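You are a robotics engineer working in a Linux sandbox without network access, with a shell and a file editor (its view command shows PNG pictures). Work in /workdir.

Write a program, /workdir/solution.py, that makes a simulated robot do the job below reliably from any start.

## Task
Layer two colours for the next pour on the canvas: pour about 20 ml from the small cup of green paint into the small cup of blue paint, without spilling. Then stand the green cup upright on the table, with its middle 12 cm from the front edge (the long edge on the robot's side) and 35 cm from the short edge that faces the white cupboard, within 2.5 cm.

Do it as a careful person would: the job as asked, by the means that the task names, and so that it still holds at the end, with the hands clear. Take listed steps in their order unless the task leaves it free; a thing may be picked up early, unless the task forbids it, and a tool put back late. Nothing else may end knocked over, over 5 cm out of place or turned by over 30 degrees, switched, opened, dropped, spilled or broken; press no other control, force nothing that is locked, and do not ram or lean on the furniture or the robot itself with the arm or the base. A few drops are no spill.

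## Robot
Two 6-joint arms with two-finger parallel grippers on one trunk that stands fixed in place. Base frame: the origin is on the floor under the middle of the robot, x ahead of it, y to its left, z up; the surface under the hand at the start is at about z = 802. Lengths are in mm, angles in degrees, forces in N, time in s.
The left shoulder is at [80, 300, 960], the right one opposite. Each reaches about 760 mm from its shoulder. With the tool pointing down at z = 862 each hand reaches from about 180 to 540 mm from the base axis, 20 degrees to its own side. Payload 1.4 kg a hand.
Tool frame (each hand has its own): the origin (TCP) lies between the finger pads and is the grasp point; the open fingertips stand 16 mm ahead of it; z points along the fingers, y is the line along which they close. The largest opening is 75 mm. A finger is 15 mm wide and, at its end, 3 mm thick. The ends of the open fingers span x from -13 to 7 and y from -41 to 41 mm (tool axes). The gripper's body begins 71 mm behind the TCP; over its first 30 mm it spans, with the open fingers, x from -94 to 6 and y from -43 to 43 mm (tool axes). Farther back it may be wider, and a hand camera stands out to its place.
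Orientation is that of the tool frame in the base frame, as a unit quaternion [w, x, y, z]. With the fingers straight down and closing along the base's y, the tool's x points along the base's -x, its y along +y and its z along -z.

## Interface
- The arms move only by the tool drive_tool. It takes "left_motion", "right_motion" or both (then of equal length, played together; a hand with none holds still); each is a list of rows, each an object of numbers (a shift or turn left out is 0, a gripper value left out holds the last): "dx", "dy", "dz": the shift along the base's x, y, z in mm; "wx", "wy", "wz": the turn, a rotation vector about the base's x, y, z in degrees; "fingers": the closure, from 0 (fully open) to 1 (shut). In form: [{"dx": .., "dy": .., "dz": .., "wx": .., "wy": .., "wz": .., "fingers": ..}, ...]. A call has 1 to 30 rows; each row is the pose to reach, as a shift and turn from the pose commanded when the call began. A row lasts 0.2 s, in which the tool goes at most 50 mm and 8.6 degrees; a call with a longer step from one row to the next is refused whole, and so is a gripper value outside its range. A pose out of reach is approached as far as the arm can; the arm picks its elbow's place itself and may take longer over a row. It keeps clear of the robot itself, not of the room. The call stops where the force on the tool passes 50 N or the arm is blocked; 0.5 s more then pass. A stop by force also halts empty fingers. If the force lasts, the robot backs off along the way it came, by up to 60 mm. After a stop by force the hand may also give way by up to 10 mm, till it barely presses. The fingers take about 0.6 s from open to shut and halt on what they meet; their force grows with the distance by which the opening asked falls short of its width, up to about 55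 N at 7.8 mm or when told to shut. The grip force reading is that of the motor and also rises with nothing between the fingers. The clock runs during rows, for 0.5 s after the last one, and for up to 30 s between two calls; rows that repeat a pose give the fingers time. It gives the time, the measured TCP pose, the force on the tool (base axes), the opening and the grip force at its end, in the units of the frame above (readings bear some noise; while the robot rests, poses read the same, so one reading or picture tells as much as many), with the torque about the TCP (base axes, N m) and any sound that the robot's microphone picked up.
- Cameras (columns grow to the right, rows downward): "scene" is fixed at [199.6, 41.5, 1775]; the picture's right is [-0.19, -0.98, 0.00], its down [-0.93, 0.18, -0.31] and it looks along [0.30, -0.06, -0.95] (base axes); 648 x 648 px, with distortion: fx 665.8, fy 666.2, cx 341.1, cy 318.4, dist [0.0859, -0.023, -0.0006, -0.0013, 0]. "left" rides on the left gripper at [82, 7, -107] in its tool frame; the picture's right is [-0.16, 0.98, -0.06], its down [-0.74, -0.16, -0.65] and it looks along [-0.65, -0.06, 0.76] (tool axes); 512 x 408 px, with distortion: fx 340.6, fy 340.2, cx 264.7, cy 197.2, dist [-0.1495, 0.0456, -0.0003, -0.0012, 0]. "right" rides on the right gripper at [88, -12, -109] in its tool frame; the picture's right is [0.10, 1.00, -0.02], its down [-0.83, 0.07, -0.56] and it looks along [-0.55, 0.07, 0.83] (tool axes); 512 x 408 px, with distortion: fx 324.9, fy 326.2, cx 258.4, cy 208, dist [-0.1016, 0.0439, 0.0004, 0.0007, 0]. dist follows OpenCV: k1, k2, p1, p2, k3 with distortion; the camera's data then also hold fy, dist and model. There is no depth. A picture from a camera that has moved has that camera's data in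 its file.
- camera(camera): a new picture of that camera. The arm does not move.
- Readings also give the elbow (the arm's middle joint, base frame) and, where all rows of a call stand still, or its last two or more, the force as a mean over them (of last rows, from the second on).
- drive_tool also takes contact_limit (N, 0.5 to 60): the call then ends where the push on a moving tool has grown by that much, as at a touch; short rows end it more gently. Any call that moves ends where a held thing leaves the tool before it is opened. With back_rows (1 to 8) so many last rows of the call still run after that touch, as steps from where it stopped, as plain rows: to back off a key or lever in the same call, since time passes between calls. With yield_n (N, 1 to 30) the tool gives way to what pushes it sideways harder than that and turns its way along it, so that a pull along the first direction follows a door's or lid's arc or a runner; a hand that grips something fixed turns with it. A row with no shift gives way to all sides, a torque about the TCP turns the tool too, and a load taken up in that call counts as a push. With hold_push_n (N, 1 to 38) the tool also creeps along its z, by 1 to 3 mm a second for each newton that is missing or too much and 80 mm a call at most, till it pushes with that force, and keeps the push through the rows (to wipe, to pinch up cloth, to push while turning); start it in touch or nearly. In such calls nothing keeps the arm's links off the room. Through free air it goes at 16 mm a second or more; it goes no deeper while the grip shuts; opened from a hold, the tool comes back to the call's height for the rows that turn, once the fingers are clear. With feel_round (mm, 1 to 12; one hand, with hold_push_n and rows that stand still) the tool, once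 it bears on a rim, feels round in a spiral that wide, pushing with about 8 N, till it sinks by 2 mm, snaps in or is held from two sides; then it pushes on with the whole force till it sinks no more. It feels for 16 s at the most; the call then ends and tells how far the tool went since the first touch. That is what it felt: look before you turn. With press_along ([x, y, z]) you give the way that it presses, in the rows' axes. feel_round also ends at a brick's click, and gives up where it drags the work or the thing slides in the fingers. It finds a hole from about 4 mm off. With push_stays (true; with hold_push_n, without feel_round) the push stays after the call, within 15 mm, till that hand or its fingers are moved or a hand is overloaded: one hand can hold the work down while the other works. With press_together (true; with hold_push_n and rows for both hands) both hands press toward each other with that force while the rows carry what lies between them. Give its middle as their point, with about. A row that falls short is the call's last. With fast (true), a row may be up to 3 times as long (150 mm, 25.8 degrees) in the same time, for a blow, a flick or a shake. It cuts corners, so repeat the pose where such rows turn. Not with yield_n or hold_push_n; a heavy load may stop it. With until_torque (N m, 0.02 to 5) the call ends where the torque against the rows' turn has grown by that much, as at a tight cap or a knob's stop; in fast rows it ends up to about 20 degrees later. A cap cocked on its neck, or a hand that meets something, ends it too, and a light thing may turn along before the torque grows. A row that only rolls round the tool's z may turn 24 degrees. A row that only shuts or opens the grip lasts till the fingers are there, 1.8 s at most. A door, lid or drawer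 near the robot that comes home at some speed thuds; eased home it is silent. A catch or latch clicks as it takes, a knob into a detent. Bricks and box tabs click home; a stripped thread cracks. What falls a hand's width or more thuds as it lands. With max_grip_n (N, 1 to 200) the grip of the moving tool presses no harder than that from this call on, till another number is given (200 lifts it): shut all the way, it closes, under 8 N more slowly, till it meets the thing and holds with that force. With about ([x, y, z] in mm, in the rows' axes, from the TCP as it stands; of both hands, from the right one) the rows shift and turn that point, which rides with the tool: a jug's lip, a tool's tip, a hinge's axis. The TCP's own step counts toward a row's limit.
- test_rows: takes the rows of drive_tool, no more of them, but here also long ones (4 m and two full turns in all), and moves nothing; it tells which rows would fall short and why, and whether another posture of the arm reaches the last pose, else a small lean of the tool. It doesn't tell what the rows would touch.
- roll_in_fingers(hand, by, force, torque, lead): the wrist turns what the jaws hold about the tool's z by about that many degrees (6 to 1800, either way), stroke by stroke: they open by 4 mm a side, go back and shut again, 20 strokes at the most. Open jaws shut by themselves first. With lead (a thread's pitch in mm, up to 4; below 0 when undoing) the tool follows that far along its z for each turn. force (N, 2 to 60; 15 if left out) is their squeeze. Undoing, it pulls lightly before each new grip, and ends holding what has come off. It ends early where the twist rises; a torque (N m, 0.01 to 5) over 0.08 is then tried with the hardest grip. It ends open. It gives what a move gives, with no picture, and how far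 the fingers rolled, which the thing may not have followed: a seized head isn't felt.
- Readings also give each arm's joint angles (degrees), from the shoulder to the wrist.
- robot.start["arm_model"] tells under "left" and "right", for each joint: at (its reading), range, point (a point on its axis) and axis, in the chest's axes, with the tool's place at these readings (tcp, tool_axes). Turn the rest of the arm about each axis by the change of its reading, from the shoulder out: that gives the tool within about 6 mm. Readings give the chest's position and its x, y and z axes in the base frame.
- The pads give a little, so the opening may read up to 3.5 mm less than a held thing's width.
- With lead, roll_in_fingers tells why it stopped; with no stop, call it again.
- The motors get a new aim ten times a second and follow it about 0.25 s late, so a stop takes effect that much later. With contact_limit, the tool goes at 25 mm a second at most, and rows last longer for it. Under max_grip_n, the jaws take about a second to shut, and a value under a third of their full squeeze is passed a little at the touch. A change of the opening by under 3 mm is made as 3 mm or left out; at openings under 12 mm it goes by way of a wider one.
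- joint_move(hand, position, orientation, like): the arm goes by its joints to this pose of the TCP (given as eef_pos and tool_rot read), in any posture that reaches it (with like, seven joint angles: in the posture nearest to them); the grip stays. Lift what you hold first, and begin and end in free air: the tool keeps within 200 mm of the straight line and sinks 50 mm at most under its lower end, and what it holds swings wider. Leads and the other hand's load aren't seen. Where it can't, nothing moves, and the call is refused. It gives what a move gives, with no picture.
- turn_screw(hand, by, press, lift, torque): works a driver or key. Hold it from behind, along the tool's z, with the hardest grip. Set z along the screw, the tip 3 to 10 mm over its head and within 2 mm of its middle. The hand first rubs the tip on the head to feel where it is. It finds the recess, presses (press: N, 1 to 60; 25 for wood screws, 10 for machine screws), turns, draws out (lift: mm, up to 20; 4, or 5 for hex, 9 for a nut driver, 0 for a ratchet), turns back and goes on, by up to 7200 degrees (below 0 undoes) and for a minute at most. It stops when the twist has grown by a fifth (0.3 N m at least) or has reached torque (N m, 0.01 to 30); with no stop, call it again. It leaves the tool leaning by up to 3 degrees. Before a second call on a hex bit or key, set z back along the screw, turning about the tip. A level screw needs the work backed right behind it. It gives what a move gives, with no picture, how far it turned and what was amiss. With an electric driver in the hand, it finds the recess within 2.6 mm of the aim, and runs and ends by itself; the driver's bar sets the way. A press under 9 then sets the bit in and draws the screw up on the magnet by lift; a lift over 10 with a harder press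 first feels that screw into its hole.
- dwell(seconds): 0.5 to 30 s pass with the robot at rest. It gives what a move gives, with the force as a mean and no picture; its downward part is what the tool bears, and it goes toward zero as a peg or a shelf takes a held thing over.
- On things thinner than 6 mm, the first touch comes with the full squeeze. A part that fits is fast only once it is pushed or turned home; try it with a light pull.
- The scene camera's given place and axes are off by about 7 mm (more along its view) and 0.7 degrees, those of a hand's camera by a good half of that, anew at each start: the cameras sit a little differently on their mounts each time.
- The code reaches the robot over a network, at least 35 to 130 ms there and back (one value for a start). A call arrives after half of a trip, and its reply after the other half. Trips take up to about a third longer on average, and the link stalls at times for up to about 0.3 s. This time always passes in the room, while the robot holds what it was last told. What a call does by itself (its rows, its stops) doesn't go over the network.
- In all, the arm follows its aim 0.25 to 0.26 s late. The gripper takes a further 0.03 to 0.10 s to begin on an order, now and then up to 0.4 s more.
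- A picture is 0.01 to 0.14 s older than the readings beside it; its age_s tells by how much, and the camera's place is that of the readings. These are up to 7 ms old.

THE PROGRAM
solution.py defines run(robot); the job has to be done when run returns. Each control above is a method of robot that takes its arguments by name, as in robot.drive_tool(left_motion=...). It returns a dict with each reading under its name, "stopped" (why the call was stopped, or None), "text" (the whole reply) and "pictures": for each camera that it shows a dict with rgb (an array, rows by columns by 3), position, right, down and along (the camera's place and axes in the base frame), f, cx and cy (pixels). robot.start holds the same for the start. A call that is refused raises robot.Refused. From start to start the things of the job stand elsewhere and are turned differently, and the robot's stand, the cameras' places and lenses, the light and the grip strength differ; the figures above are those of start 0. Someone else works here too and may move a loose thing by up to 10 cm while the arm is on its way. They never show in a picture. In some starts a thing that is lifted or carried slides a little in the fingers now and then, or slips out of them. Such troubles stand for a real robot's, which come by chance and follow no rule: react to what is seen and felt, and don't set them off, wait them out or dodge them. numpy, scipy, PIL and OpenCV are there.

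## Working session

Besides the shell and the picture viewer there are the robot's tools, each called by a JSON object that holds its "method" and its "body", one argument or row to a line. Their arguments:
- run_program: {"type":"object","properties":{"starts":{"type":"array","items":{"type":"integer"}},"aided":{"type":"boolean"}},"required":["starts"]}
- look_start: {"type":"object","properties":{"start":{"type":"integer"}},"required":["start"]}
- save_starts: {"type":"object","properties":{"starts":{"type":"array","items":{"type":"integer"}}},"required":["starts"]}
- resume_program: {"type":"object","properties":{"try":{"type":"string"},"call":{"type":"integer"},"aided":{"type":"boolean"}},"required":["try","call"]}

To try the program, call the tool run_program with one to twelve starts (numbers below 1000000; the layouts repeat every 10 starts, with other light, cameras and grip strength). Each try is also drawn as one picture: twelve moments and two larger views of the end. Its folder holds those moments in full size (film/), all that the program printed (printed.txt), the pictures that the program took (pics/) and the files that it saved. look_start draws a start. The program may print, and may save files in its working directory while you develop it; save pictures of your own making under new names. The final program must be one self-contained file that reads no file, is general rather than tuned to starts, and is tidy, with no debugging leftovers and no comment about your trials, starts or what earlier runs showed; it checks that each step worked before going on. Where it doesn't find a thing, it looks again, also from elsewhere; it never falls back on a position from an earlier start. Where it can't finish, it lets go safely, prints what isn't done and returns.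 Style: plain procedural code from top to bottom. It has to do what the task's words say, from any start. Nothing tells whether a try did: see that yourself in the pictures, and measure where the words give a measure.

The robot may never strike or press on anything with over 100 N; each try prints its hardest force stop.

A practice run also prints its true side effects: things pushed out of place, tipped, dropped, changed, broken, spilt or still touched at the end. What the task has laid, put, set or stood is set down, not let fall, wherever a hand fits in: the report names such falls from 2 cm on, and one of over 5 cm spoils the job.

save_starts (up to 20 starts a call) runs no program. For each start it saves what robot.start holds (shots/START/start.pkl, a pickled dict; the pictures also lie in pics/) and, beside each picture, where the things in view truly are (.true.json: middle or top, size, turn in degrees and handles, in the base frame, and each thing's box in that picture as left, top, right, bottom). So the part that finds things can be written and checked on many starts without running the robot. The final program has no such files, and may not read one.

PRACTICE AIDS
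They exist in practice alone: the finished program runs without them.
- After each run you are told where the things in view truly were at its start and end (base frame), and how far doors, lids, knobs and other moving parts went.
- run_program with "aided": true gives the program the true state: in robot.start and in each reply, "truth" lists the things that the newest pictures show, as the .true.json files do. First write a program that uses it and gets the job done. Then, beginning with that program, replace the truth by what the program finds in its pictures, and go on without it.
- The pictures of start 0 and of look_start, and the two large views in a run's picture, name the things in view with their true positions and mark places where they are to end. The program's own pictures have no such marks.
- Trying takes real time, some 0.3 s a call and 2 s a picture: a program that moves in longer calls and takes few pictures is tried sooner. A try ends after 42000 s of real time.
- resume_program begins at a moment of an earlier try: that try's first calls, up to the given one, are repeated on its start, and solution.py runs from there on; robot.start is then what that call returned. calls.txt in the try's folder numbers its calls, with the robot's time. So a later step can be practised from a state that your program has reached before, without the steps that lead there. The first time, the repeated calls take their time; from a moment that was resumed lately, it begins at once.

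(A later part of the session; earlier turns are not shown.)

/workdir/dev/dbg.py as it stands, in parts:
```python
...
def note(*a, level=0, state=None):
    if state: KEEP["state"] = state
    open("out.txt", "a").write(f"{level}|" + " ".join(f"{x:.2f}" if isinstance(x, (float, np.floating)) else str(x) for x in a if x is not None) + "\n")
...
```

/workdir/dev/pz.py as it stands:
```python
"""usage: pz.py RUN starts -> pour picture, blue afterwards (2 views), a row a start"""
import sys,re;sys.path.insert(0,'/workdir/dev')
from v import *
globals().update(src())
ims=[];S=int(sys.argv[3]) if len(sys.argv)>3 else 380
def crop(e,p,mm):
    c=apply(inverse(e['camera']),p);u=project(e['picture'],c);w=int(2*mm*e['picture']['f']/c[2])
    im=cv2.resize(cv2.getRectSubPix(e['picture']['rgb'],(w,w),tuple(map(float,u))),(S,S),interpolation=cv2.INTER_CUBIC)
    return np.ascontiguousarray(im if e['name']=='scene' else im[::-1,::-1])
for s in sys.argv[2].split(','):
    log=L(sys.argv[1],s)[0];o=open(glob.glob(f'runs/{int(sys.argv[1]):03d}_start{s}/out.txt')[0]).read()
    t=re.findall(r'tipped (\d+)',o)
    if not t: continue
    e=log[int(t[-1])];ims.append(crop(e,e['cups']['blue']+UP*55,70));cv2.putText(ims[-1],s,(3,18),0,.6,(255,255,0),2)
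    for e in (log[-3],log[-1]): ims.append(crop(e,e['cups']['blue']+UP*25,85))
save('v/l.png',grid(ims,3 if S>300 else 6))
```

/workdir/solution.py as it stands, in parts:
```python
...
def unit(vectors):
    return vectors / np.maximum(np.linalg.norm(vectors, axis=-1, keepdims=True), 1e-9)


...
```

```bash
cd /workdir && cat src/f_look.py
```

```text
# ---------------------------------------------------------------- looking and calibrating

def clear_of_robot(state, picture):
    """1 where the robot's platform and arms leave the scene camera's view free."""
    free = np.ones(picture["rgb"].shape[:2], np.float32)
    ball = unit(np.array(list(product((-1, 0, 1), repeat=3)), float))
    parts = [PLATFORM]
    for hand in SIDES:
        tool = true_tool(state, hand)
        shoulder = np.add(state["start"]["chest position"], state["start"]["arm_model"][hand]["point"][1])
        elbow, wrist = np.array(state["now"][hand + "_elbow"]), apply(tool, [-50, 0, -230])
        half = state["now"][hand + "_finger_gap"] / 2 + 8
        fingers = [*product((-15, 8), (-half, half), [20]), *product((-100, 10), (-60, 60), (-70, -200))]
        parts += [np.r_[shoulder + 55 * ball, elbow + 55 * ball], np.r_[elbow + 65 * ball, wrist + 65 * ball],
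                  apply(tool, fingers), apply(tool, np.r_[state["mounts"][hand][:3, 3] + 28 * ball, [0, 0, -140] + 20 * ball])]
    for part in parts:
        fill_hull(free, project(picture, apply(inverse(camera_frame(picture)), part)), 0)
    return free


def look(state, name):
    """A new picture, with the camera's best known frame and the part of the view that is free."""
    picture = state["robot"].camera(camera=name)["pictures"][name]
    if name == "scene":
        return picture, camera_frame(picture), clear_of_robot(state, picture)
    mount = state["mounts"][name]
    return picture, true_tool(state, name) @ mount, clear_of_hand(picture, inverse(mount), state["now"][name + "_finger_gap"])


def find_fingertip(picture, tip, root):
    """Pixel of a dark finger's end against a light background, from the expected pixels of its end and root."""
    grey = cv2.GaussianBlur(picture["rgb"].astype(np.float32).max(axis=2), (0, 0), 0.7)
    near = cv2.circle(np.zeros(grey.shape, np.uint8), (int(tip[0]), int(tip[1])), 50, 1, -1) > 0
    dark, light = np.percentile(grey[near], [1, 50])
    if light <= 1.7 * dark:
        return None
    _, labels, stats, _ = cv2.connectedComponentsWithStats((near & (grey < (light + dark) / 2)).astype(np.uint8))
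    pixels = np.argwhere(labels == 1 + stats[1:, cv2.CC_STAT_AREA].argmax())[:, ::-1]
    end = pixels[np.argsort(pixels @ (tip - root))[-8:]].mean(axis=0)
    return end if np.linalg.norm(end - tip) < 35 else None


def calibrate_mount(state, hand):
    """Hold the open fingers up against the light and correct the camera's seat from where it sees their ends."""
    mount = state["mounts"][hand]
    for pitch in (4, -8, 14, -2):
        move(state, hand, frame([480, 300 * SIDES[hand], state["table"] + 290], tool_axes(0, pitch)))
        picture = look(state, hand)[0]
        half = state["now"][hand + "_finger_gap"] / 2
        tips = np.array([np.add(FINGERTIP, [0, half, 0]) * [1, side, 1] for side in (-1, 1)])
        roots = np.array([[3, side * (half + 4), -25] for side in (-1, 1)])
        seen = [find_fingertip(picture, *project(picture, apply(inverse(mount), pair))) for pair in zip(tips, roots)]
        if any(pixel is None for pixel in seen):
            continue

        def misses(x):
            pixels = project(picture, apply(inverse(frame(x[:3]) @ mount @ frame(axes=rot(x[3:]))), tips))
            return np.r_[(pixels - seen).ravel(), x[:3] / 3.0, x[3:] / 0.3]

        solution = least_squares(misses, np.zeros(6))
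        note("mount", hand, pitch, solution.x, solution.cost)
        if solution.cost < 15:
            state["mounts"][hand] = frame(solution.x[:3]) @ mount @ frame(axes=rot(solution.x[3:]))
            return
    print(f"The {hand} camera did not make out its fingertips; its seat is taken as given.")


def short_edge_offsets(state, hand, errors=None):
    """How far along the front edge lie the points of the short edge that an arm's camera has seen."""
    offsets = []
    for edge in state["edges"][hand]:
        camera = inverse(state["front"]) @ true_tool(state, hand, edge["angles"], errors) @ state["mounts"][hand]
        offsets += list(meet_plane(camera, edge["ends"], 0)[:, 1])
    return np.array(offsets)


def calibrate_arm(state, hand):
    """Estimate the arm's errors from all its camera's sightings of the cups and of the table's short edge."""
    def misses(errors):
        parts = [errors / ARM_ERROR_SPREAD]
        for age, sighting in enumerate(reversed(state["sightings"][hand])):
            camera = true_tool(state, hand, sighting["angles"], errors) @ state["mounts"][hand]
            cup = camera @ sighting["cup"]
            miss, sightline = foot_of(cup) - sighting["foot"], cup[:3, 3] - camera[:3, 3]
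            distance, weight = np.linalg.norm(sightline), sighting["whole"] ** 2 * (0.6 + 0.6 / (1 + age))
            parts.append(weight * np.r_[np.cross(miss, sightline / distance) / (1 + distance / 200),
                                        miss @ sightline / distance / (1 + (distance / 170) ** 2),
                                        np.degrees(cup[:2, 2]) / (1 + distance / 250)])
        if state["edges"][hand]:
            offsets = short_edge_offsets(state, hand, errors)
            parts.append((offsets - offsets.mean()) / 2.5)
        return np.concatenate(parts)

    state["errors"][hand] = least_squares(misses, state["errors"][hand], loss="soft_l1", f_scale=2.0,
                                          x_scale=ARM_ERROR_SPREAD, ftol=1e-5).x


def standing(state):
    """Colours of the cups that are on the table."""
    return ["blue"] if state["grip"] else ["blue", "green"]


def overview(state):
    """Update the standing cups' places from the scene camera. Gives its view and the colours that it saw.

    Sightings of a cup that was hidden from this camera are kept only if the cup turns out not to have moved.
    """
    _, camera, _ = view = look(state, "scene")
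    seen = []
    for colour in standing(state):
        fit = find_cup_anywhere(*view, colour, state["table"], (12, 0.3))
        if not fit:
            continue
        seen.append(colour)
        foot = state["cups"][colour] = meet_plane(camera, apply(fit["cup"], [UP * 35]), state["table"] + 35)[0] - UP * 35
        for sightings in state["sightings"].values():
            for sighting in sightings:
                sighting["sure"] |= sighting["colour"] == colour and np.linalg.norm(sighting["foot"] - foot) < 5
            sightings[:] = [sighting for sighting in sightings if sighting["sure"] or sighting["colour"] != colour]
    note("  overview", len(LOG) - 1, {c: state["cups"][c] for c in seen}, level=1)
    return view, seen


def sight(state, hand):
    """Look at the standing cups from above and from a hand. Gives their feet as the hand sees them."""
    confirmed = overview(state)[1]
    picture, camera, free = look(state, hand)
    if state["grip"]:
        held = inverse(camera) @ held_cup(state)
        free = free * (1 - cv2.dilate(cup_silhouette(picture, held), np.ones((7, 7), np.uint8)))
    slack, spread = (25, (8, 2)) if len(state["sightings"][hand]) >= 3 else (90, (30, 6))
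    fits = {}
    for colour in standing(state):
        foot = state["cups"].get(colour)
        fit = foot is not None and find_cup_near(picture, colour, free, inverse(camera) @ frame(foot), spread, 12)
        note("  sight", hand, len(LOG) - 1, colour, *([foot_of(camera @ fit["cup"]) - foot, np.degrees((camera @ fit["cup"])[:2, 2]), fit["share"], fit["whole"]] if fit else ["-"]), level=1)
        if fit and np.linalg.norm(foot_of(camera @ fit["cup"]) - foot) < slack:
            fits[colour] = dict(fit, angles=joints(state, hand), colour=colour, foot=foot, sure=colour in confirmed)
            state["sightings"][hand].append(fits[colour])
        elif colour not in confirmed:
            fit = find_cup_anywhere(picture, camera, free, colour, state["table"], (30, 6))
            if fit and abs(foot_of(camera @ fit["cup"])[2] - state["table"]) < slack:
                state["cups"][colour] = np.r_[foot_of(camera @ fit["cup"])[:2], state["table"]]
                fits[colour] = fit
                note("  MOVED by hand view", colour, state["cups"][colour])
    if "green" in fits and fits["green"]["whole"] > 0.8:
        state["levels"] += paint_level(picture, fits["green"]["cup"], UP)
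    calibrate_arm(state, hand)
    camera = true_tool(state, hand) @ state["mounts"][hand]
    note("  errors", hand, state["errors"][hand], level=1)
    return {colour: foot_of(camera @ fit["cup"]) for colour, fit in fits.items()}


def viewpoint(state, hand, foot, heading, pitch, distance):
    """The tool's frame that shows a cup from a distance, in the part of the picture that the fingers leave free."""
    picture = state["start"]["pictures"][hand]
    rows, columns, _ = picture["rgb"].shape
    middle = apply(state["mounts"][hand], distance * rays(picture, [columns / 2, 0.23 * rows])[0])
    return frame(foot + UP * CUP_HEIGHT / 2, tool_axes(heading, pitch)) @ frame(-middle)


def view_cup(state, hand, colour, distance, swing=0, pitches=(65, 58, 51, 44)):
    """Point a hand's camera at a cup from above and behind it, and take a sighting."""
    foot = state["cups"][colour]
    for farther, pitch in product((0, 60, 120, 200), pitches):
        pose = viewpoint(state, hand, foot, bearing(state, hand, foot) + swing, pitch, distance + farther)
        if reaches(state, hand, pose):
            rise(state, hand)
            move(state, hand, pose)
            break
    return sight(state, hand).get(colour)


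def find_cups(state):
    """Park the arms, find both cups and map what else is on the table; the hands search what the scene camera misses."""
    for hand in SIDES:
        park(state, hand)
    view, seen = overview(state)
    state["heights"] = height_map(view, state["table"], [state["cups"][colour] for colour in seen])
    for hand, swing in product(SIDES, (25, 55, 0)):
        if set(seen) == set(HUES):
            break
        heading = -SIDES[hand] * swing
        base = frame([60, 300 * SIDES[hand], state["table"]], rot([0, 0, heading]))
        move(state, hand, base @ frame([330, 0, 220], tool_axes(0, 68)))
        seen += list(sight(state, hand)) + overview(state)[1]
        park(state, hand)
    for colour in set(HUES) - set(seen):
        raise Setback(f"the {colour} cup was not seen standing on the table")


def sight_short_edge(state, hand):
    """A hand's sighting, if any, of the table's short edge on the robot's right, where the white cupboard stands."""
    view = look(state, hand)
    ends = find_edge(view, state["front"] @ frame([0, 530, 0], rot([0, 0, 90])), 170, (10, 400), 4)
    note("  edge", len(LOG) - 1, None if ends is None else apply(inverse(state["front"]), ends)[:, :2].ravel(), level=1)
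    if ends is None:
        return []
    stretch = apply(inverse(state["front"]), ends)
    length, skew, _ = np.ptp(stretch, axis=0)
    if length < 100 or skew > 0.06 * length:
        return []
    return [{"angles": joints(state, hand), "ends": apply(inverse(view[1]), ends), "offset": stretch[:, 1].mean()}]
```

```bash
cd /workdir && cat src/g_task.py
```

```text
# ---------------------------------------------------------------- planning

def headroom(state, places, radius):
    """Least height of points above whatever stands on the table within a radius, the green cup aside."""
    rooms = []
    for place in places:
        near = np.linalg.norm(MAP_POINTS[..., :2] - place[:2], axis=-1) < radius
        over_blue = np.linalg.norm((state["cups"]["blue"] - place)[:2]) < radius + RIM_RADIUS
        rooms.append(place[2] - state["table"] - state["heights"][near].max(initial=CUP_HEIGHT * over_blue))
    return min(rooms)


def camera_room(state, hand, tool):
    """Free height under the hand's camera, which is its lowest part."""
    return headroom(state, [(tool @ state["mounts"][hand])[:3, 3]], CAMERA_RADIUS + 20) - CAMERA_RADIUS


def pinch(side, pitch, depth, short):
    """The tool's frame on a cup's left (1) or right (-1) wall, in the frame of the cup's foot."""
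    wall = frame([0, side * (RIM_RADIUS - WALL / 2), CUP_HEIGHT], rot([-side * np.degrees(WALL_SLOPE), 0, 0]))
    ahead = depth / np.tan(np.radians(pitch)) / 2 - 2 - short
    return wall @ frame([ahead, 0, -depth], tool_axes(0, pitch)) @ frame([-FINGERTIP[0], 0, -FINGERTIP[2]])


def holding(grip, cup):
    """The tool's frame that brings the held cup to a frame."""
    return cup @ inverse(grip["cup"])


def held_cup(state):
    return true_tool(state, state["grip"]["hand"]) @ state["grip"]["cup"]


def under_held_cup(state):
    """The upright frame on the table under the held cup."""
    cup = held_cup(state)
    return frame([*cup[:2, 3], state["table"]], rot([0, 0, heading_of(cup[:3, 0])]))


def beside(blue, side):
    """The green cup's frame, upright next to the blue one."""
    return blue @ frame([0, side * (2 * RIM_RADIUS + 28), 0])


def tipped(blue, side, tilt, short=-3.0):
    """The green cup's frame with its lip short of the blue cup's middle, as low as its wall clears the rim."""
    height = min(CUP_HEIGHT, RIM_RADIUS / np.tan(np.radians(tilt) + WALL_SLOPE)) + 15
    lip = frame([0, side * short, CUP_HEIGHT + height], rot([side * tilt, 0, 0]))
    return blue @ lip @ frame([0, side * RIM_RADIUS, -CUP_HEIGHT])


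def facings(state, hand, place):
    """Upright frames at a place that head away from an arm, the straightest first."""
    return [frame(place, rot([0, 0, bearing(state, hand, place) + swing])) for swing in SWINGS]


def plan_pour(state, grip):
    """The blue cup's frame, headed so that the arm can go through the whole pour with this grip."""
    for blue in facings(state, grip["hand"], state["cups"]["blue"]):
        cups = [beside(blue, grip["side"]), tipped(blue, grip["side"], 35, 50), tipped(blue, grip["side"], 72)]
        if reaches(state, grip["hand"], *[holding(grip, frame(blue[:3, 0] * spare + UP * 20) @ cup)
                                          for cup in cups for spare in (15, -15)]):
            return blue
    return None


def plan_stand(state, grip, place):
    """The held cup's frame at a place on the table, headed so that the arm gets there with room for its camera."""
    cups = [cup for cup in facings(state, grip["hand"], place)
            if reaches(state, grip["hand"], *[frame(UP * lift) @ holding(grip, cup) for lift in (-15, 40)])]
    return max(cups, key=lambda cup: round(min(camera_room(state, grip["hand"], holding(grip, cup)), 15)), default=None)


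def plan_grip(state, to_pour):
    """The best pinch on the green cup: deep, straight, with room for the camera and, if need be, fit to pour with."""
    options = []
    for hand, side, (rank, shape) in product(SIDES, (-1, 1), enumerate(PINCHES)):
        for swing, cup in zip(SWINGS, facings(state, hand, state["cups"]["green"])):
            tool = cup @ pinch(side, *shape)
            room = camera_room(state, hand, tool)
            cost = (rank + abs(swing) / 15 + max(15 - room, 0) / 3 + 2 * max(-room, 0)
                    + (3 if shape[1] < POURING_DEPTH else 1.5 * (side != SIDES[hand])))
            options.append((cost, {"hand": hand, "side": side, "pitch": shape[0], "depth": shape[1], "tool": tool,
                                   "place": state["cups"]["green"], "cup": inverse(pinch(side, *shape[:2], 0))}))
    best, least, unfit = None, np.inf, []
    for cost, grip in sorted(options, key=lambda option: option[0]):
        kind = grip["hand"], grip["side"], grip["pitch"], grip["depth"]
        if cost >= least or kind in unfit:
            continue
        angles, shortfall = solve_joints(state, grip["hand"], grip["tool"])
        cost += max(STEADY_ELBOW - angles[2], 0) ** 2 / 60
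        if shortfall > 0.5 or cost >= least:
            continue
        if to_pour and grip["depth"] >= POURING_DEPTH and plan_pour(state, grip) is None:
            unfit.append(kind)
        else:
            best, least = grip, cost
    if best is None:
        raise Setback("neither hand reaches the green cup")
    note("plan", *[best[k] for k in ("hand", "side", "pitch", "depth")], "cost", least, "room", camera_room(state, best["hand"], best["tool"]), solve_joints(state, best["hand"], best["tool"])[0])
    return best


def lift_needed(state, cup):
    """How high the held cup has to be carried to a frame on the table, for its own sake and the camera's."""
    grip, start = state["grip"], under_held_cup(state)
    count = 3 + int(np.linalg.norm(gap_between(start, cup)[0]) / 25)
    way = [between(start, cup, share) for share in np.linspace(0, 1, count)]
    return CLEARANCE - min(headroom(state, [step[:3, 3] for step in way], RIM_RADIUS + 15),
                           *[camera_room(state, grip["hand"], holding(grip, step)) for step in way])


def plan_free_place(state, reach):
    """A free place on the table for the held cup, close by and well within a reach of either arm."""
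    hand = state["grip"]["hand"]
    here = under_held_cup(state)[:3, 3]
    best, least = here, np.inf
    for place in (here + [x, y, 0] for x, y in product(range(-160, 161, 20), repeat=2)):
        spare = reach - min(np.linalg.norm(from_base(state, arm, place)) for arm in SIDES)
        if (spare > 0 and apply(inverse(state["front"]), place)[0] < -2 * RIM_RADIUS
                and 350 < np.linalg.norm(from_base(state, hand, place)) <= np.linalg.norm(from_base(state, hand, here))):
            cost = (np.linalg.norm(place - here) / 10 + max(50 - spare, 0) / 5 + lift_needed(state, facings(state, hand, place)[0])
                    - 3 * headroom(state, [place], RIM_RADIUS + 12) - headroom(state, [place], RIM_RADIUS + 45) / 4)
            if cost < least:
                best, least = place, cost
    return best


# ---------------------------------------------------------------- handling the green cup

def pinched(state, hand):
    return 1.2 < state["now"][hand + "_finger_gap"] < 16.0


def check_hold(state, least=0.45):
    """See that the fingers hold the cup by a least share of the pinch's depth, how it sits and how high its paint stands."""
    grip = state["grip"]
    picture, camera, free = look(state, grip["hand"])
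    mount = state["mounts"][grip["hand"]]
    fit = find_cup_near(picture, "green", np.ones_like(free), inverse(mount) @ grip["cup"], (8, 5), 10, 0.35)
    note("  hold", len(LOG) - 1, state["now"][grip["hand"] + "_finger_gap"], *([*gap_between(np.eye(4), inverse(grip["cup"]) @ mount @ fit["cup"]), fit["share"], "at", (camera @ fit["cup"])[:3, 3], lean_of(camera @ fit["cup"])] if fit else ["-"]), tr(state), level=1)
    if not fit or not pinched(state, grip["hand"]):
        raise Setback("the green cup is not in the fingers as it should be")
    grip["cup"] = mount @ fit["cup"]
    if apply(inverse(grip["cup"]), FINGERTIP)[2] > CUP_HEIGHT - least * grip["depth"]:
        raise Setback("the green cup hangs too low in the fingers")
    if fit["share"] > 0.75 and lean_of(camera @ fit["cup"]) < 12:
        state["levels"] += paint_level(picture, fit["cup"], (camera @ fit["cup"])[2, :3])


def aim_pinch(state, grip):
    """The tool's frame for a planned pinch, corrected by a new look at the green cup."""
    seen = sight(state, grip["hand"]).get("green")
    if seen is None or np.linalg.norm(seen - grip["place"]) > 15:
        raise Setback("the green cup is not where it was")
    note("  aim", seen - grip["place"], level=1)
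    tool = frame(seen - grip["place"]) @ grip["tool"]
    if solve_joints(state, grip["hand"], tool)[1] > 3:
        raise Setback("the planned pinch is out of reach")
    if camera_room(state, grip["hand"], tool) < -CAMERA_RADIUS:
        raise Setback("there is no room for the hand behind the green cup")
    return tool


def take_green(state, to_pour):
    """Pinch the green cup's wall and lift it a little."""
    find_cups(state)
    grip = plan_grip(state, to_pour)
    hand, heading = grip["hand"], heading_of(grip["tool"][:3, 1]) - 90
    set_gap(state, hand, OPENING)
    hover = viewpoint(state, hand, grip["place"], heading, grip["pitch"] + 8, 215)
    move(state, hand, frame(UP * 50) @ hover)
    move(state, hand, hover, pace=0.5)
    tool = aim_pinch(state, grip)
    set_gap(state, hand, STRADDLE)
    move(state, hand, frame(UP * (grip["depth"] + 10)) @ tool, pace=0.4, within=10)
    tool = aim_pinch(state, grip)
    move(state, hand, tool, pace=0.15, within=3.5)
    note("  down", *gap_between(tool, true_tool(state, hand)), joints(state, hand)[2], tr(state), level=1)
    state["grip"] = grip
    set_gap(state, hand, 0)
    check_hold(state, least=0.65)
    move(state, hand, frame(rot([0, 0, heading]) @ [-8, 0, 18]) @ true_tool(state, hand), pace=0.15, within=7)
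    check_hold(state)


def carry(state, cup):
    """Carry the held cup to just above a frame on the table, no higher than the things on the way demand."""
    grip = state["grip"]
    lift = frame(UP * lift_needed(state, cup))
    note("carry", lift[2, 3], "to", cup[:3, 3])
    move(state, grip["hand"], lift @ holding(grip, under_held_cup(state)), pace=0.3, within=7)
    move(state, grip["hand"], lift @ holding(grip, cup), pace=0.4, within=7)
    check_hold(state)
    return lift @ cup


def lower(state, cup):
    """Lower the held cup to a frame till the table bears it."""
    hand, tool = state["grip"]["hand"], holding(state["grip"], cup)
    move(state, hand, frame(UP * 12) @ tool, pace=0.25, within=3)
    for depth in (5, 10, 15):
        move(state, hand, frame(-UP * depth) @ tool, pace=0.1)
        note("  lower", depth, gap_between(tool, true_tool(state, hand))[0], state["now"][hand + "_ft_force"], level=1)
        if true_tool(state, hand)[2, 3] > tool[2, 3] - depth + 3:
            break
    relax(state, hand)
    note("  rest", gap_between(tool, true_tool(state, hand))[0], tr(state), level=1)


def let_go(state):
    """Open the fingers and lift the hand off the green cup."""
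    hand = state["grip"]["hand"]
    state["cups"]["green"] = under_held_cup(state)[:3, 3]
    set_gap(state, hand, STRADDLE)
    state["grip"] = None
    rise(state, hand)


def put_down(state, place):
    cup = plan_stand(state, state["grip"], place)
    if cup is None:
        raise Setback("the arm does not reach the place for the green cup")
    carry(state, cup)
    lower(state, cup)
    let_go(state)


# ---------------------------------------------------------------- the steps of the job

def get_ready(state):
    """Find the table's height and the cups, and calibrate both arms on them."""
    picture, camera, _ = view = look(state, "scene")
    fits = [find_cup_anywhere(*view, colour, TABLE_NOMINAL, (12, 0.3)) for colour in HUES]
    heights = [apply(camera, 1.01 * fit["cup"][:3, 3])[2] for fit in fits if fit]  # blur makes an outline look larger
    state["table"] = np.mean([TABLE_NOMINAL, *heights, *heights])
    for hand in SIDES:
        calibrate_mount(state, hand)
    find_cups(state)
    for hand, side in SIDES.items():
        view_cup(state, hand, "green", 380, -12 * side)
        view_cup(state, hand, "green", 260, 12 * side)
        view_cup(state, hand, "blue", 250)
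        park(state, hand)
        if len(state["sightings"][hand]) < 2:
            raise Setback(f"the {hand} camera did not see the cups")


def measure_goal(state):
    """Find the table's front edge and its short edge, and from them the green cup's place."""
    find_cups(state)
    ends = find_edge(look(state, "scene"), frame([310, 0, state["table"]], rot([0, 0, 180])), 150, (-400, 400), 14)
    if ends is None:
        raise Setback("the table's front edge was not seen")
    along = unit(ends[1] - ends[0])
    state["front"] = frame(ends[0] - along * ends[0, 1] / along[1], np.c_[np.cross(along, UP), along, UP])
    set_gap(state, "right", 10)
    found = []
    for place, heading, pitch in EDGE_VIEWS:
        move(state, "right", frame(place + UP * state["table"], tool_axes(heading, pitch)))
        sight(state, "right")
        found += sight_short_edge(state, "right")
        groups = [[other for other in found if abs(other["offset"] - edge["offset"]) < 14] for edge in found]
        agreeing = max(groups, key=len, default=[])
        if len(agreeing) >= 3:
            break
    if len(agreeing) < 2:
        raise Setback("the table's short edge was not seen")
    state["edges"]["right"] = agreeing
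    calibrate_arm(state, "right")
    short = short_edge_offsets(state, "right")
    note("short", short, state["errors"]["right"])
    state["goal"] = apply(state["front"], [-FROM_FRONT_EDGE, np.median(short) - FROM_SHORT_EDGE, 0])
    note("goal", state["goal"])


def volume_left(state):
    """The green paint's volume, from several looks at its level."""
    grip = state["grip"]
    for _ in range(5):
        if len(state["levels"]) >= 3 and np.sort(np.abs(state["levels"] - np.median(state["levels"])))[2] < 1.0:
            break
        move(state, grip["hand"], frame(UP * 8) @ true_tool(state, grip["hand"]), pace=0.2)
        check_hold(state)
    if not state["levels"]:
        raise Setback("the green paint's level could not be seen")
    note("levels", np.array(state["levels"]), volume_at(np.median(state["levels"])))
    return volume_at(np.median(state["levels"]))


def tilt_keeping(volume):
    return brentq(lambda tilt: volume_kept(tilt) - np.clip(volume, volume_kept(85), volume_kept(20)), 19, 86)


def confirm_blue(state, blue):
    """The blue cup's frame after a last look, from the other hand if the pouring one cannot see it."""
    hand = state["grip"]["hand"]
    seen = sight(state, hand).get("blue")
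    if seen is None:
        other = next(name for name in SIDES if name != hand)
        if view_cup(state, other, "blue", 400, pitches=(58, 65, 72)) is not None or "blue" in overview(state)[1]:
            seen = state["cups"]["blue"]
        park(state, other)
    if seen is None or np.linalg.norm(seen - blue[:3, 3]) > 18:
        raise Setback("the blue cup is not where it was")
    return frame(seen, blue[:3, :3])


def tip_out(state, blue, upright, volume, keep):
    """Tip the held cup over the blue one till it keeps a volume, let it drip off there and bring it back."""
    grip = state["grip"]
    hand, side = grip["hand"], grip["side"]
    ready, tilt = tilt_keeping(volume) - 12, tilt_keeping(keep)
    move(state, hand, holding(grip, tipped(blue, side, ready, 50)), pace=0.3)
    try:
        move(state, hand, holding(grip, tipped(blue, side, ready, 6)), pace=0.3, within=5)
        check_hold(state)
        blue = confirm_blue(state, blue)
        move(state, hand, holding(grip, tipped(blue, side, ready + 6)), pace=0.3, within=5)
        state["levels"] = []
        move(state, hand, holding(grip, tipped(blue, side, tilt)), pace=0.2, within=5)
        wait(state, 6)
        note("tipped", look(state, hand) and len(LOG) - 1, "asked", tilt, "got", lean_of(held_cup(state)), "keep", keep, tr(state))
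    finally:
        move(state, hand, holding(grip, tipped(blue, side, ready - 5)), pace=0.6)
        wait(state, 6)
        note("drained", look(state, hand) and len(LOG) - 1)
        move(state, hand, holding(grip, tipped(blue, side, 0)), pace=0.3)
        wait(state, 3)
        note("drained", look(state, hand) and len(LOG) - 1)
        move(state, hand, holding(grip, tipped(blue, side, 0, 62)), pace=0.3)
    check_hold(state)
    move(state, hand, holding(grip, upright), pace=0.3, within=7)
    check_hold(state)


def pour(state):
    """Pour the green paint onto the blue, gauging it by the level that is left."""
    take_green(state, to_pour=True)
    if state["grip"]["depth"] < POURING_DEPTH:
        put_down(state, plan_free_place(state, 690))
        take_green(state, to_pour=True)
    overview(state)
    blue = plan_pour(state, state["grip"])
    if blue is None:
        raise Setback("the arm does not reach the blue cup")
    upright = carry(state, beside(blue, state["grip"]["side"]))
    volume = volume_left(state)
    keep = wanted = state.setdefault("full", volume) - POUR_VOLUME
    for _ in range(4):
        if volume < wanted + 2:
            break
        tip_out(state, blue, upright, volume, keep)
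        volume = volume_left(state)
        keep -= min(volume - wanted, 6)
        note("POURED", state["full"] - volume)
    if volume >= wanted + 3:
        raise Setback("too little paint has run out")
    print(f"Poured about {state['full'] - volume:.0f} ml.")


def stand_at_goal(state):
    """Stand the green cup at its place, and see from above that it is there."""
    if not state["grip"]:
        take_green(state, to_pour=False)
    hand = state["grip"]["hand"]
    put_down(state, state["goal"])
    view_cup(state, hand, "green", 240)
    find_cups(state)
    miss = np.linalg.norm(state["cups"]["green"] - state["goal"])
    note("PLACED", state["cups"]["green"] - state["goal"])
    if miss > 12:
        raise Setback(f"the green cup stands {miss:.0f} mm from its place")
    print(f"The green cup stands {miss:.0f} mm from its place.")


def let_go_safely(state):
    """Stand a held cup on the nearest free place, or else straight down, and draw the hands back."""
    for straight_down in (False, True, True):
        try:
            grip = state["grip"]
            if grip and pinched(state, grip["hand"]) and held_cup(state)[2, 3] > state["table"] + 8:
                if straight_down:
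                    lower(state, under_held_cup(state))
                else:
                    put_down(state, plan_free_place(state, 800))
            if state["grip"]:
                let_go(state)
            for hand in SIDES:
                park(state, hand)
            return
        except Setback as trouble:
            note("SETBACK (safe)", trouble)
            print(f"Setback: {trouble}.")


def attempt(state, step):
    """Try a step several times, letting go safely after each setback. Tells whether it worked."""
    for _ in range(ATTEMPTS):
        try:
            note("STEP", step.__name__, state["now"]["t"], state=state)
            step(state)
            return True
        except Setback as trouble:
            note("SETBACK", trouble)
            print(f"Setback: {trouble}.")
            let_go_safely(state)
    return False


def run(robot):
    start = robot.start
    state = {"robot": robot, "start": start, "now": start, "table": TABLE_NOMINAL, "cups": {}, "levels": [], "grip": None,
             "errors": {}, "sightings": {}, "edges": {}, "aims": {}, "leads": {}, "mounts": {}}
    for hand in SIDES:
        w, x, y, z = start[hand + "_tool_rot"]
        tool = frame(start[hand + "_eef_pos"], Rotation.from_quat([x, y, z, w]).as_matrix())
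        state["mounts"][hand] = inverse(tool) @ camera_frame(start["pictures"][hand])
        state["errors"][hand], state["aims"][hand], state["leads"][hand] = np.zeros(9), joints(state, hand), np.zeros(6)
        state["sightings"][hand], state["edges"][hand] = [], []

    if not attempt(state, get_ready) or not attempt(state, measure_goal):
        print("Not done: no paint is poured and the green cup is not at its place.")
    elif not attempt(state, pour):
        print("Not done: the pour is not finished and the green cup is not at its place.")
    elif not attempt(state, stand_at_goal):
        print("Not done: the paint is poured, but the green cup is not at its place.")
```

```bash
cd /workdir && cat dev/sum.py && python3 dev/sum.py 22 | cut -c1-220 | head -150; python3 dev/pz.py 22 21,31,19,29,10,14,16,27 250; ls; ls runs* | tail -5
```

```text
"""usage: sum.py RUN  -> one line a start"""
import sys,re,json;sys.path.insert(0,'/workdir/dev')
from v import *
globals().update(src())
def levels(log,ids,col):
    R=[]
    for i in ids:
        e=log[i]
        if e['name']=='scene' or e['by']!='sight' or e['grip'] or col not in e['cups']: continue
        f=find_cup_near(e['picture'],col,e['free'],inverse(e['camera'])@frame(e['cups'][col]),(30,6),12)
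        if f and f['whole']>.85 and np.linalg.norm(f['cup'][:3,3])<340: R+=paint_level(e['picture'],f['cup'],UP)
    return np.array(R)
for d in sorted(glob.glob(f'/workdir/runs/{int(sys.argv[1]):03d}_start*')):
    s=d.split('start')[-1];log=L(sys.argv[1],s)[0];o=open(d+'/out.txt').read()
    t=re.findall(r'tipped (\d+) asked (\S+) got (\S+) keep (\S+)',o)
    if not t: print(s,'no pour');continue
    b0,b1=levels(log,range(int(t[0][0])),'blue'),levels(log,range(int(t[-1][0]),len(log)),'blue')
    V=re.findall(r'levels \[.*\] (\S+)',o)
    print(s,'tilt',[x[1:3] for x in t],'green ml',V,'poured',re.findall(r'POURED (\S+)',o),'model %.1f'%(float(V[0])-volume_kept(float(t[-1][2]))),'| blue',b0,b1,'rise %.1f'%(volume_at(np.median(b1))-volume_at(np.median(b0))))
10 tilt [('60.54', '60.23')] green ml ['46.71', '27.27'] poured ['19.43'] model 19.5 | blue [24.6 25.1] [31.  30.5] rise 17.2
14 tilt [('58.23', '57.79')] green ml ['50.63', '30.44'] poured ['20.19'] model 19.2 | blue [24.6 25. ] [30.6 30.2] rise 16.4
16 tilt [('52.42', '52.38')] green ml ['61.84', '40.51'] poured ['21.33'] model 19.9 | blue [24.4 23.8] [30.9 30.8] rise 19.7
19 tilt [('61.70', '61.42')] green ml ['44.85', '25.08'] poured ['19.77'] model 19.6 | blue [24.5 24.1] [30.9 30.1] rise 18.0
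21 tilt [('55.59', '55.46')] green ml ['55.48', '33.32'] poured ['22.16'] model 19.8 | blue [24.5 24.6] [31.  30.9] rise 18.6
27 tilt [('53.89', '53.65')] green ml ['58.82', '38.20'] poured ['20.62'] model 19.5 | blue [24.4 25.6] [30.1 30.5] rise 15.5
29 tilt [('53.11', '52.93')] green ml ['60.41', '38.53'] poured ['21.88'] model 19.6 | blue [24.6 24.8] [29.9 30.1] rise 15.5
31 tilt [('55.41', '55.04')] green ml ['55.83', '33.32'] poured ['22.51'] model 19.3 | blue [24.4 25. ] [31.  30.9] rise 18.3
__pycache__
dev
pics
runs
shots
solution.py
src
start0
v
022_start19
022_start21
022_start27
022_start29
022_start31
```

View /workdir/v/l.png

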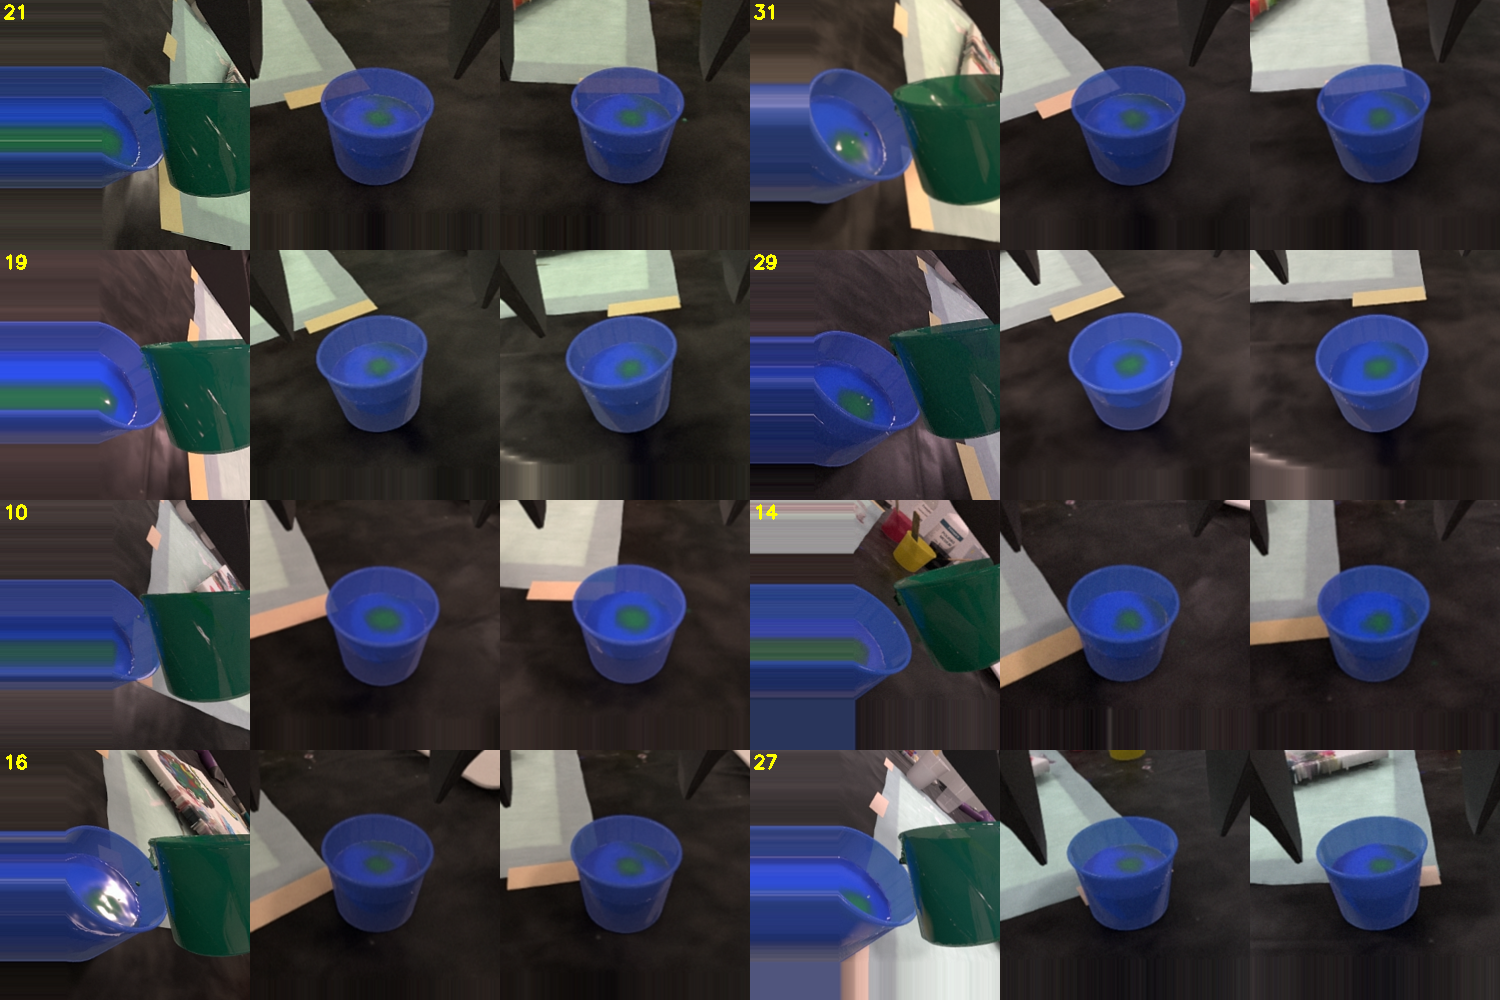

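```bash
cd /workdir && for s in 19 29 31; do echo == $s; grep -v '^2|' runs/022_start$s/out.txt | grep -E 'STEP|SETBACK|plan|goal|lower|rest|PLACED|carry|down|END' | cut -c1-200; done; cat dev/ed.py
```

```text
== 19
0|STEP get_ready 0.00
0|STEP measure_goal 48.10
0|goal [ 428.7 -177.1  812. ]
0|STEP pour 59.30
0|plan right -1 29 12 cost 15.88 room 8.11 [ 24.8  70.1  39.9   8.2 114.6  27.8]
1|  down [-3.2 -0.6 -1. ] [ 0.1  0.5 -0.1] 32.60 ('TRUE', [745.0, -25.0, 835.0], 0, [809.0, 861.0])
0|carry 22.00 to [566.2 -26.1 812. ]
1|  lower 5 [2.2 1.  1.3] [-1.5, -1.0, 2.0]
1|  rest [1.7 1.9 2. ] ('TRUE', [574.0, -15.0, 835.0], 0, [809.0, 861.0])
0|plan right -1 45 18 cost 0.00 room 42.31 [22.5 45.  78.9  7.1 77.6  4.2]
1|  down [ 0.3 -0.4 -0.9] [ 0.4  0.  -0.2] 81.20 ('TRUE', [574.0, -15.0, 835.0], 0, [809.0, 861.0])
0|carry 22.00 to [547.5  50.7 812. ]
0|STEP stand_at_goal 190.40
0|carry 22.00 to [ 428.7 -177.1  812. ]
1|  lower 5 [5.6 2.2 1.5] [-0.6, -1.0, 3.8]
1|  rest [6.7 1.4 2.6] ('TRUE', [437.0, -170.0, 836.0], 3, [808.0, 865.0])
0|PLACED [8.5 1.3 0. ]
0|END 225.60 61 69
== 29
0|STEP get_ready 0.00
0|STEP measure_goal 51.30
0|goal [ 434.2 -167.2  800.8]
0|STEP pour 63.70
0|plan right -1 29 12 cost 13.47 room 8.52 [ 21.7  68.5  44.3   2.3 101.4  19. ]
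1|  down [0.5 0.5 1.4] [-0.  -0.1  0.2] 39.20 ('TRUE', [745.0, -25.0, 835.0], 0, [809.0, 861.0])
0|carry 22.00 to [598.9  -2.1 800.8]
1|  lower 5 [2.3 1.8 2. ] [-2.5, -0.5, 2.9]
1|  rest [2.9 0.2 2.7] ('TRUE', [602.0, -2.0, 835.0], 1, [809.0, 862.0])
0|plan right -1 45 18 cost 0.00 room 45.53 [22.8 52.9 64.6 13.4 77.8  3.7]
1|  down [-0.2  0.2  1.1] [ 0.2 -0.  -0. ] 67.00 ('TRUE', [602.0, -2.0, 835.0], 0, [809.0, 861.0])
0|carry 22.00 to [554.7  61.3 800.8]
0|STEP stand_at_goal 207.50
0|carry 22.00 to [ 434.2 -167.2  800.8]
1|  lower 5 [4.2 0.9 1.8] [-1.2, -0.4, 4.7]
1|  rest [4.9 0.4 2.8] ('TRUE', [437.0, -173.0, 836.0], 2, [809.0, 863.0])
0|PLACED [8.4 0.9 0. ]
0|END 246.10 61 78
== 31
0|STEP get_ready 0.00
0|STEP measure_goal 52.20
0|goal [ 406.7 -152.2  799.1]
0|STEP pour 68.30
0|plan left 1 31 15 cost 10.42 room 16.07 [ 22.1  73.2  34.5   8.4 101.6  16.9]
0|SETBACK the planned pinch is out of reach
0|STEP pour 97.60
0|plan left 1 29 12 cost 11.85 room 14.14 [ 22.3  69.   43.4   2.2 102.2  16.3]
1|  down [ 0.6 -0.3 -0.1] [-0.2 -0.2  0.1] 39.00 ('TRUE', [742.0, 23.0, 826.0], 0, [799.0, 852.0])
0|carry 22.00 to [634.7 -17.3 799.1]
1|  lower 5 [ 1.9  0.1 -1.3] [-1.0, 0.0, 1.2]
1|  rest [ 2.1  1.2 -1.6] ('TRUE', [663.0, -15.0, 826.0], 1, [799.0, 853.0])
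0|plan right -1 45 18 cost 0.98 room 43.09 [21.6 62.9 47.7 19.8 87.4 10.1]
1|  down [-1.8 -1.9 -1.9] [-0.1  0.6  0.2] 41.20 ('TRUE', [663.0, -15.0, 826.0], 0, [799.0, 852.0])
0|carry 50.00 to [547.5  60.6 799.1]
0|STEP stand_at_goal 239.20
0|carry 50.00 to [ 406.7 -152.2  799.1]
1|  lower 5 [2.1 0.6 1.9] [-1.0, -0.2, 6.1]
1|  rest [2.6 0.6 2.9] ('TRUE', [433.0, -151.0, 827.0], 3, [798.0, 856.0])
0|PLACED [5.6 2.6 0. ]
0|END 274.90 69 83
import re
def sub(f,a,b):
    p=f'/workdir/src/{f}.py';s=open(p).read();assert s.count(a)==1,(f,a,s.count(a));open(p,'w').write(s.replace(a,b))
def fn(f,name,new):
    """replace a whole top-level function"""
    p=f'/workdir/src/{f}.py';s=open(p).read();m=re.search(r'^def '+name+r'\(.*?(?=^\S|\Z)'.replace('.*?','[^\n]*\n.*?'),s,re.S|re.M);assert m,name
    tail='\n\n\n' if m.end()<len(s) else '\n'
    open(p,'w').write((s[:m.start()]+(new.strip('\n')+tail if new else '')+s[m.end():]).rstrip('\n')+'\n')
```

```bash
cd /workdir && cat > dev/stale.py <<'EOF'


_plan_grip, _plan_pour, _aim_pinch = plan_grip, plan_pour, aim_pinch
FAKE = {"grip": 0, "pour": 0, "blind": 0}
def variant(state):
    return int(abs(state["start"]["pictures"]["scene"]["f"]) * 10) % 2
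def plan_grip(state, to_pour):
    FAKE["grip"] += 1
    if FAKE["grip"] <= 2:
        away = unit(state["cups"]["green"] - state["cups"]["blue"])
        shift = [np.array([-70.0, 0, 0]) + 50 * away, 30 * away + [-25, 0, 0]][FAKE["grip"] - 1]
        state["cups"]["green"] = state["cups"]["green"] + shift
        FAKE["blind"] = FAKE["grip"] == 2
        note("FAKE green", shift)
    return _plan_grip(state, to_pour)
def aim_pinch(state, grip):
    if FAKE["blind"]:
        FAKE["blind"] = 0
        return grip["tool"]
    return _aim_pinch(state, grip)
def plan_pour(state, grip):
    if state["grip"] is grip:
        FAKE["pour"] += 1
        if FAKE["pour"] == 1:
            shift = (25, 60)[variant(state)] * unit(state["cups"]["green"] - state["cups"]["blue"])
            state["cups"]["blue"] = state["cups"]["blue"] + shift
            note("FAKE blue", shift)
    return _plan_pour(state, grip)
EOF
cat src/[a-z]_*.py dev/dbg.py dev/stale.py > solution.py && python3 -m py_compile solution.py
```

```text
(no output)
```

{"method": "run_program", "body": {
  "starts": [32,33,35,36],
  "aided": true
}}

```text
start 32: the program ran to its end; ended at 292 s after 167 calls; force stops 0; side effects: spilled 16 ml or g; something was spilt; picture: runs/023_start32/film.png
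truly, at the start (base frame, mm): green paint cup middle [702.0, -64.0, 823.0], turned -54.0 degrees; blue paint cup middle [532.0, 59.0, 823.0], turned 57.0 degrees; painting table middle [836.0, 251.0, 397.0], turned -95.0 degrees; scale tare button middle [586.0, -226.0, 816.0], slid to -0.0 (shut 0.0, open 2.0); sponge middle [548.0, -494.0, 813.0]; scale middle [680.0, -265.0, 806.0], turned -145.0 degrees; orange pot lid middle [813.0, -408.0, 839.0], turned to -0.0 degrees (shut 0.0, open 130.0); orange-lidded pot middle [814.0, -407.0, 817.0], turned -66.0 degrees
truly, at the end (base frame, mm): green paint cup middle [415.0, -219.0, 823.0], turned -59.0 degrees; blue paint cup middle [532.0, 59.0, 823.0], turned 57.0 degrees; painting table middle [836.0, 251.0, 397.0], turned -95.0 degrees; sponge middle [548.0, -494.0, 813.0]; scale tare button middle [586.0, -226.0, 816.0], slid to -0.0 (shut 0.0, open 2.0); scale middle [680.0, -265.0, 806.0], turned -145.0 degrees
truly, parts that move: scale tare button slides from 0 (shut) to 2 (open) mm: -0 at the start, -0 to -0 on the way, -0 at the end; orange pot lid turns from 0 (shut) to 130 (open) degrees: -0 at the start, -0 to -0 on the way, -0 at the end; spray bottle trigger turns from 0 (shut) to 20 (open) degrees: -0 at the start, -0 to -0 on the way, -0 at the end
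Setback: the green cup is not where it was.
Setback: the green cup is not where it was.
Poured about 22 ml.
Setback: the green cup hangs too low in the fingers.
Setback: the green cup hangs too low in the fingers.
The green cup stands 3 mm from its place.

start 33: the program ran to its end; ended at 299 s after 182 calls; force stops 0; side effects: none; picture: runs/023_start33/film.png
truly, at the start (base frame, mm): green paint cup middle [644.0, -19.0, 824.0], turned 36.0 degrees; blue paint cup middle [531.0, 59.0, 824.0], turned 137.0 degrees; painting table middle [840.0, 321.0, 398.0], turned -92.0 degrees; scale tare button middle [586.0, -242.0, 817.0], slid to -0.0 (shut 0.0, open 2.0); scale middle [684.0, -214.0, 807.0], turned -107.0 degrees; sponge middle [688.0, -420.0, 814.0]; spray bottle trigger middle [799.0, -392.0, 965.0], turned to -0.0 degrees (shut 0.0, open 20.0); water spray bottle middle [802.0, -421.0, 903.0], turned -83.0 degrees; wet canvas middle [823.0, 354.0, 815.0], turned -59.0 degrees; orange pot lid middle [841.0, -341.0, 840.0], turned to -0.0 degrees (shut 0.0, open 130.0)
truly, at the end (base frame, mm): green paint cup middle [443.0, -163.0, 824.0], turned 21.0 degrees; blue paint cup middle [531.0, 59.0, 824.0], turned 137.0 degrees; painting table middle [840.0, 321.0, 398.0], turned -92.0 degrees; scale tare button middle [586.0, -242.0, 817.0], slid to -0.0 (shut 0.0, open 2.0); sponge middle [688.0, -420.0, 814.0]; scale middle [684.0, -214.0, 807.0], turned -107.0 degrees
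truly, parts that move: scale tare button slides from 0 (shut) to 2 (open) mm: -0 at the start, -0 to -0 on the way, -0 at the end; spray bottle trigger turns from 0 (shut) to 20 (open) degrees: -0 at the start, -0 to -0 on the way, -0 at the end; orange pot lid turns from 0 (shut) to 130 (open) degrees: -0 at the start, -0 to -0 on the way, -0 at the end
Setback: the green cup is not where it was.
Setback: the green cup is not where it was.
Setback: the blue cup is not where it was.
Poured about 24 ml.
The green cup stands 6 mm from its place.

start 35: the program ran to its end; ended at 305 s after 175 calls; force stops 0; side effects: none; picture: runs/023_start35/film.png
truly, at the start (base frame, mm): green paint cup middle [694.0, -96.0, 831.0], turned 71.0 degrees; blue paint cup middle [488.0, 51.0, 831.0], turned 4.0 degrees; painting table middle [840.0, 248.0, 405.0], turned -94.0 degrees; scale tare button middle [615.0, -395.0, 824.0], slid to -0.0 (shut 0.0, open 2.0); scale middle [684.0, -320.0, 814.0], turned -75.0 degrees; sponge middle [661.0, -500.0, 821.0]
truly, at the end (base frame, mm): green paint cup middle [429.0, -221.0, 831.0], turned 66.0 degrees; blue paint cup middle [488.0, 51.0, 831.0], turned 4.0 degrees; painting table middle [840.0, 248.0, 405.0], turned -94.0 degrees; scale tare button middle [615.0, -395.0, 824.0], slid to -0.0 (shut 0.0, open 2.0); scale middle [684.0, -320.0, 814.0], turned -75.0 degrees; sponge middle [661.0, -500.0, 821.0]
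truly, parts that move: scale tare button slides from 0 (shut) to 2 (open) mm: -0 at the start, -0 to -0 on the way, -0 at the end; spray bottle trigger turns from 0 (shut) to 20 (open) degrees: -0 at the start, -0 to -0 on the way, -0 at the end; orange pot lid turns from 0 (shut) to 130 (open) degrees: -0 at the start, -0 to -0 on the way, -0 at the end
Setback: the green cup is not where it was.
Setback: the green cup is not where it was.
Setback: the blue cup is not where it was.
Poured about 21 ml.
The green cup stands 5 mm from its place.

start 36: the program ran to its end; ended at 286 s after 161 calls; force stops 0; side effects: none; picture: runs/023_start36/film.png
truly, at the start (base frame, mm): green paint cup middle [647.0, 39.0, 832.0], turned -37.0 degrees; blue paint cup middle [521.0, 118.0, 832.0], turned -88.0 degrees; painting table middle [764.0, 402.0, 405.0], turned -84.0 degrees; scale tare button middle [601.0, -200.0, 824.0], slid to -0.0 (shut 0.0, open 2.0); sponge middle [685.0, -321.0, 822.0]; scale middle [688.0, -146.0, 814.0], turned -91.0 degrees; wet canvas middle [787.0, 463.0, 823.0], turned -48.0 degrees
truly, at the end (base frame, mm): green paint cup middle [439.0, -138.0, 832.0], turned -62.0 degrees; blue paint cup middle [521.0, 118.0, 832.0], turned -88.0 degrees; painting table middle [764.0, 402.0, 405.0], turned -84.0 degrees; scale tare button middle [601.0, -200.0, 824.0], slid to -0.0 (shut 0.0, open 2.0); sponge middle [685.0, -321.0, 822.0]; scale middle [688.0, -146.0, 814.0], turned -91.0 degrees
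truly, parts that move: scale tare button slides from 0 (shut) to 2 (open) mm: -0 at the start, -0 to -0 on the way, -0 at the end; spray bottle trigger turns from 0 (shut) to 20 (open) degrees: -0 at the start, -0 to -0 on the way, -0 at the end; orange pot lid turns from 0 (shut) to 130 (open) degrees: -0 at the start, -0 to -0 on the way, -0 at the end
Setback: the green cup is not where it was.
Setback: the blue cup is not where it was.
Poured about 20 ml.
The green cup stands 3 mm from its place.
```

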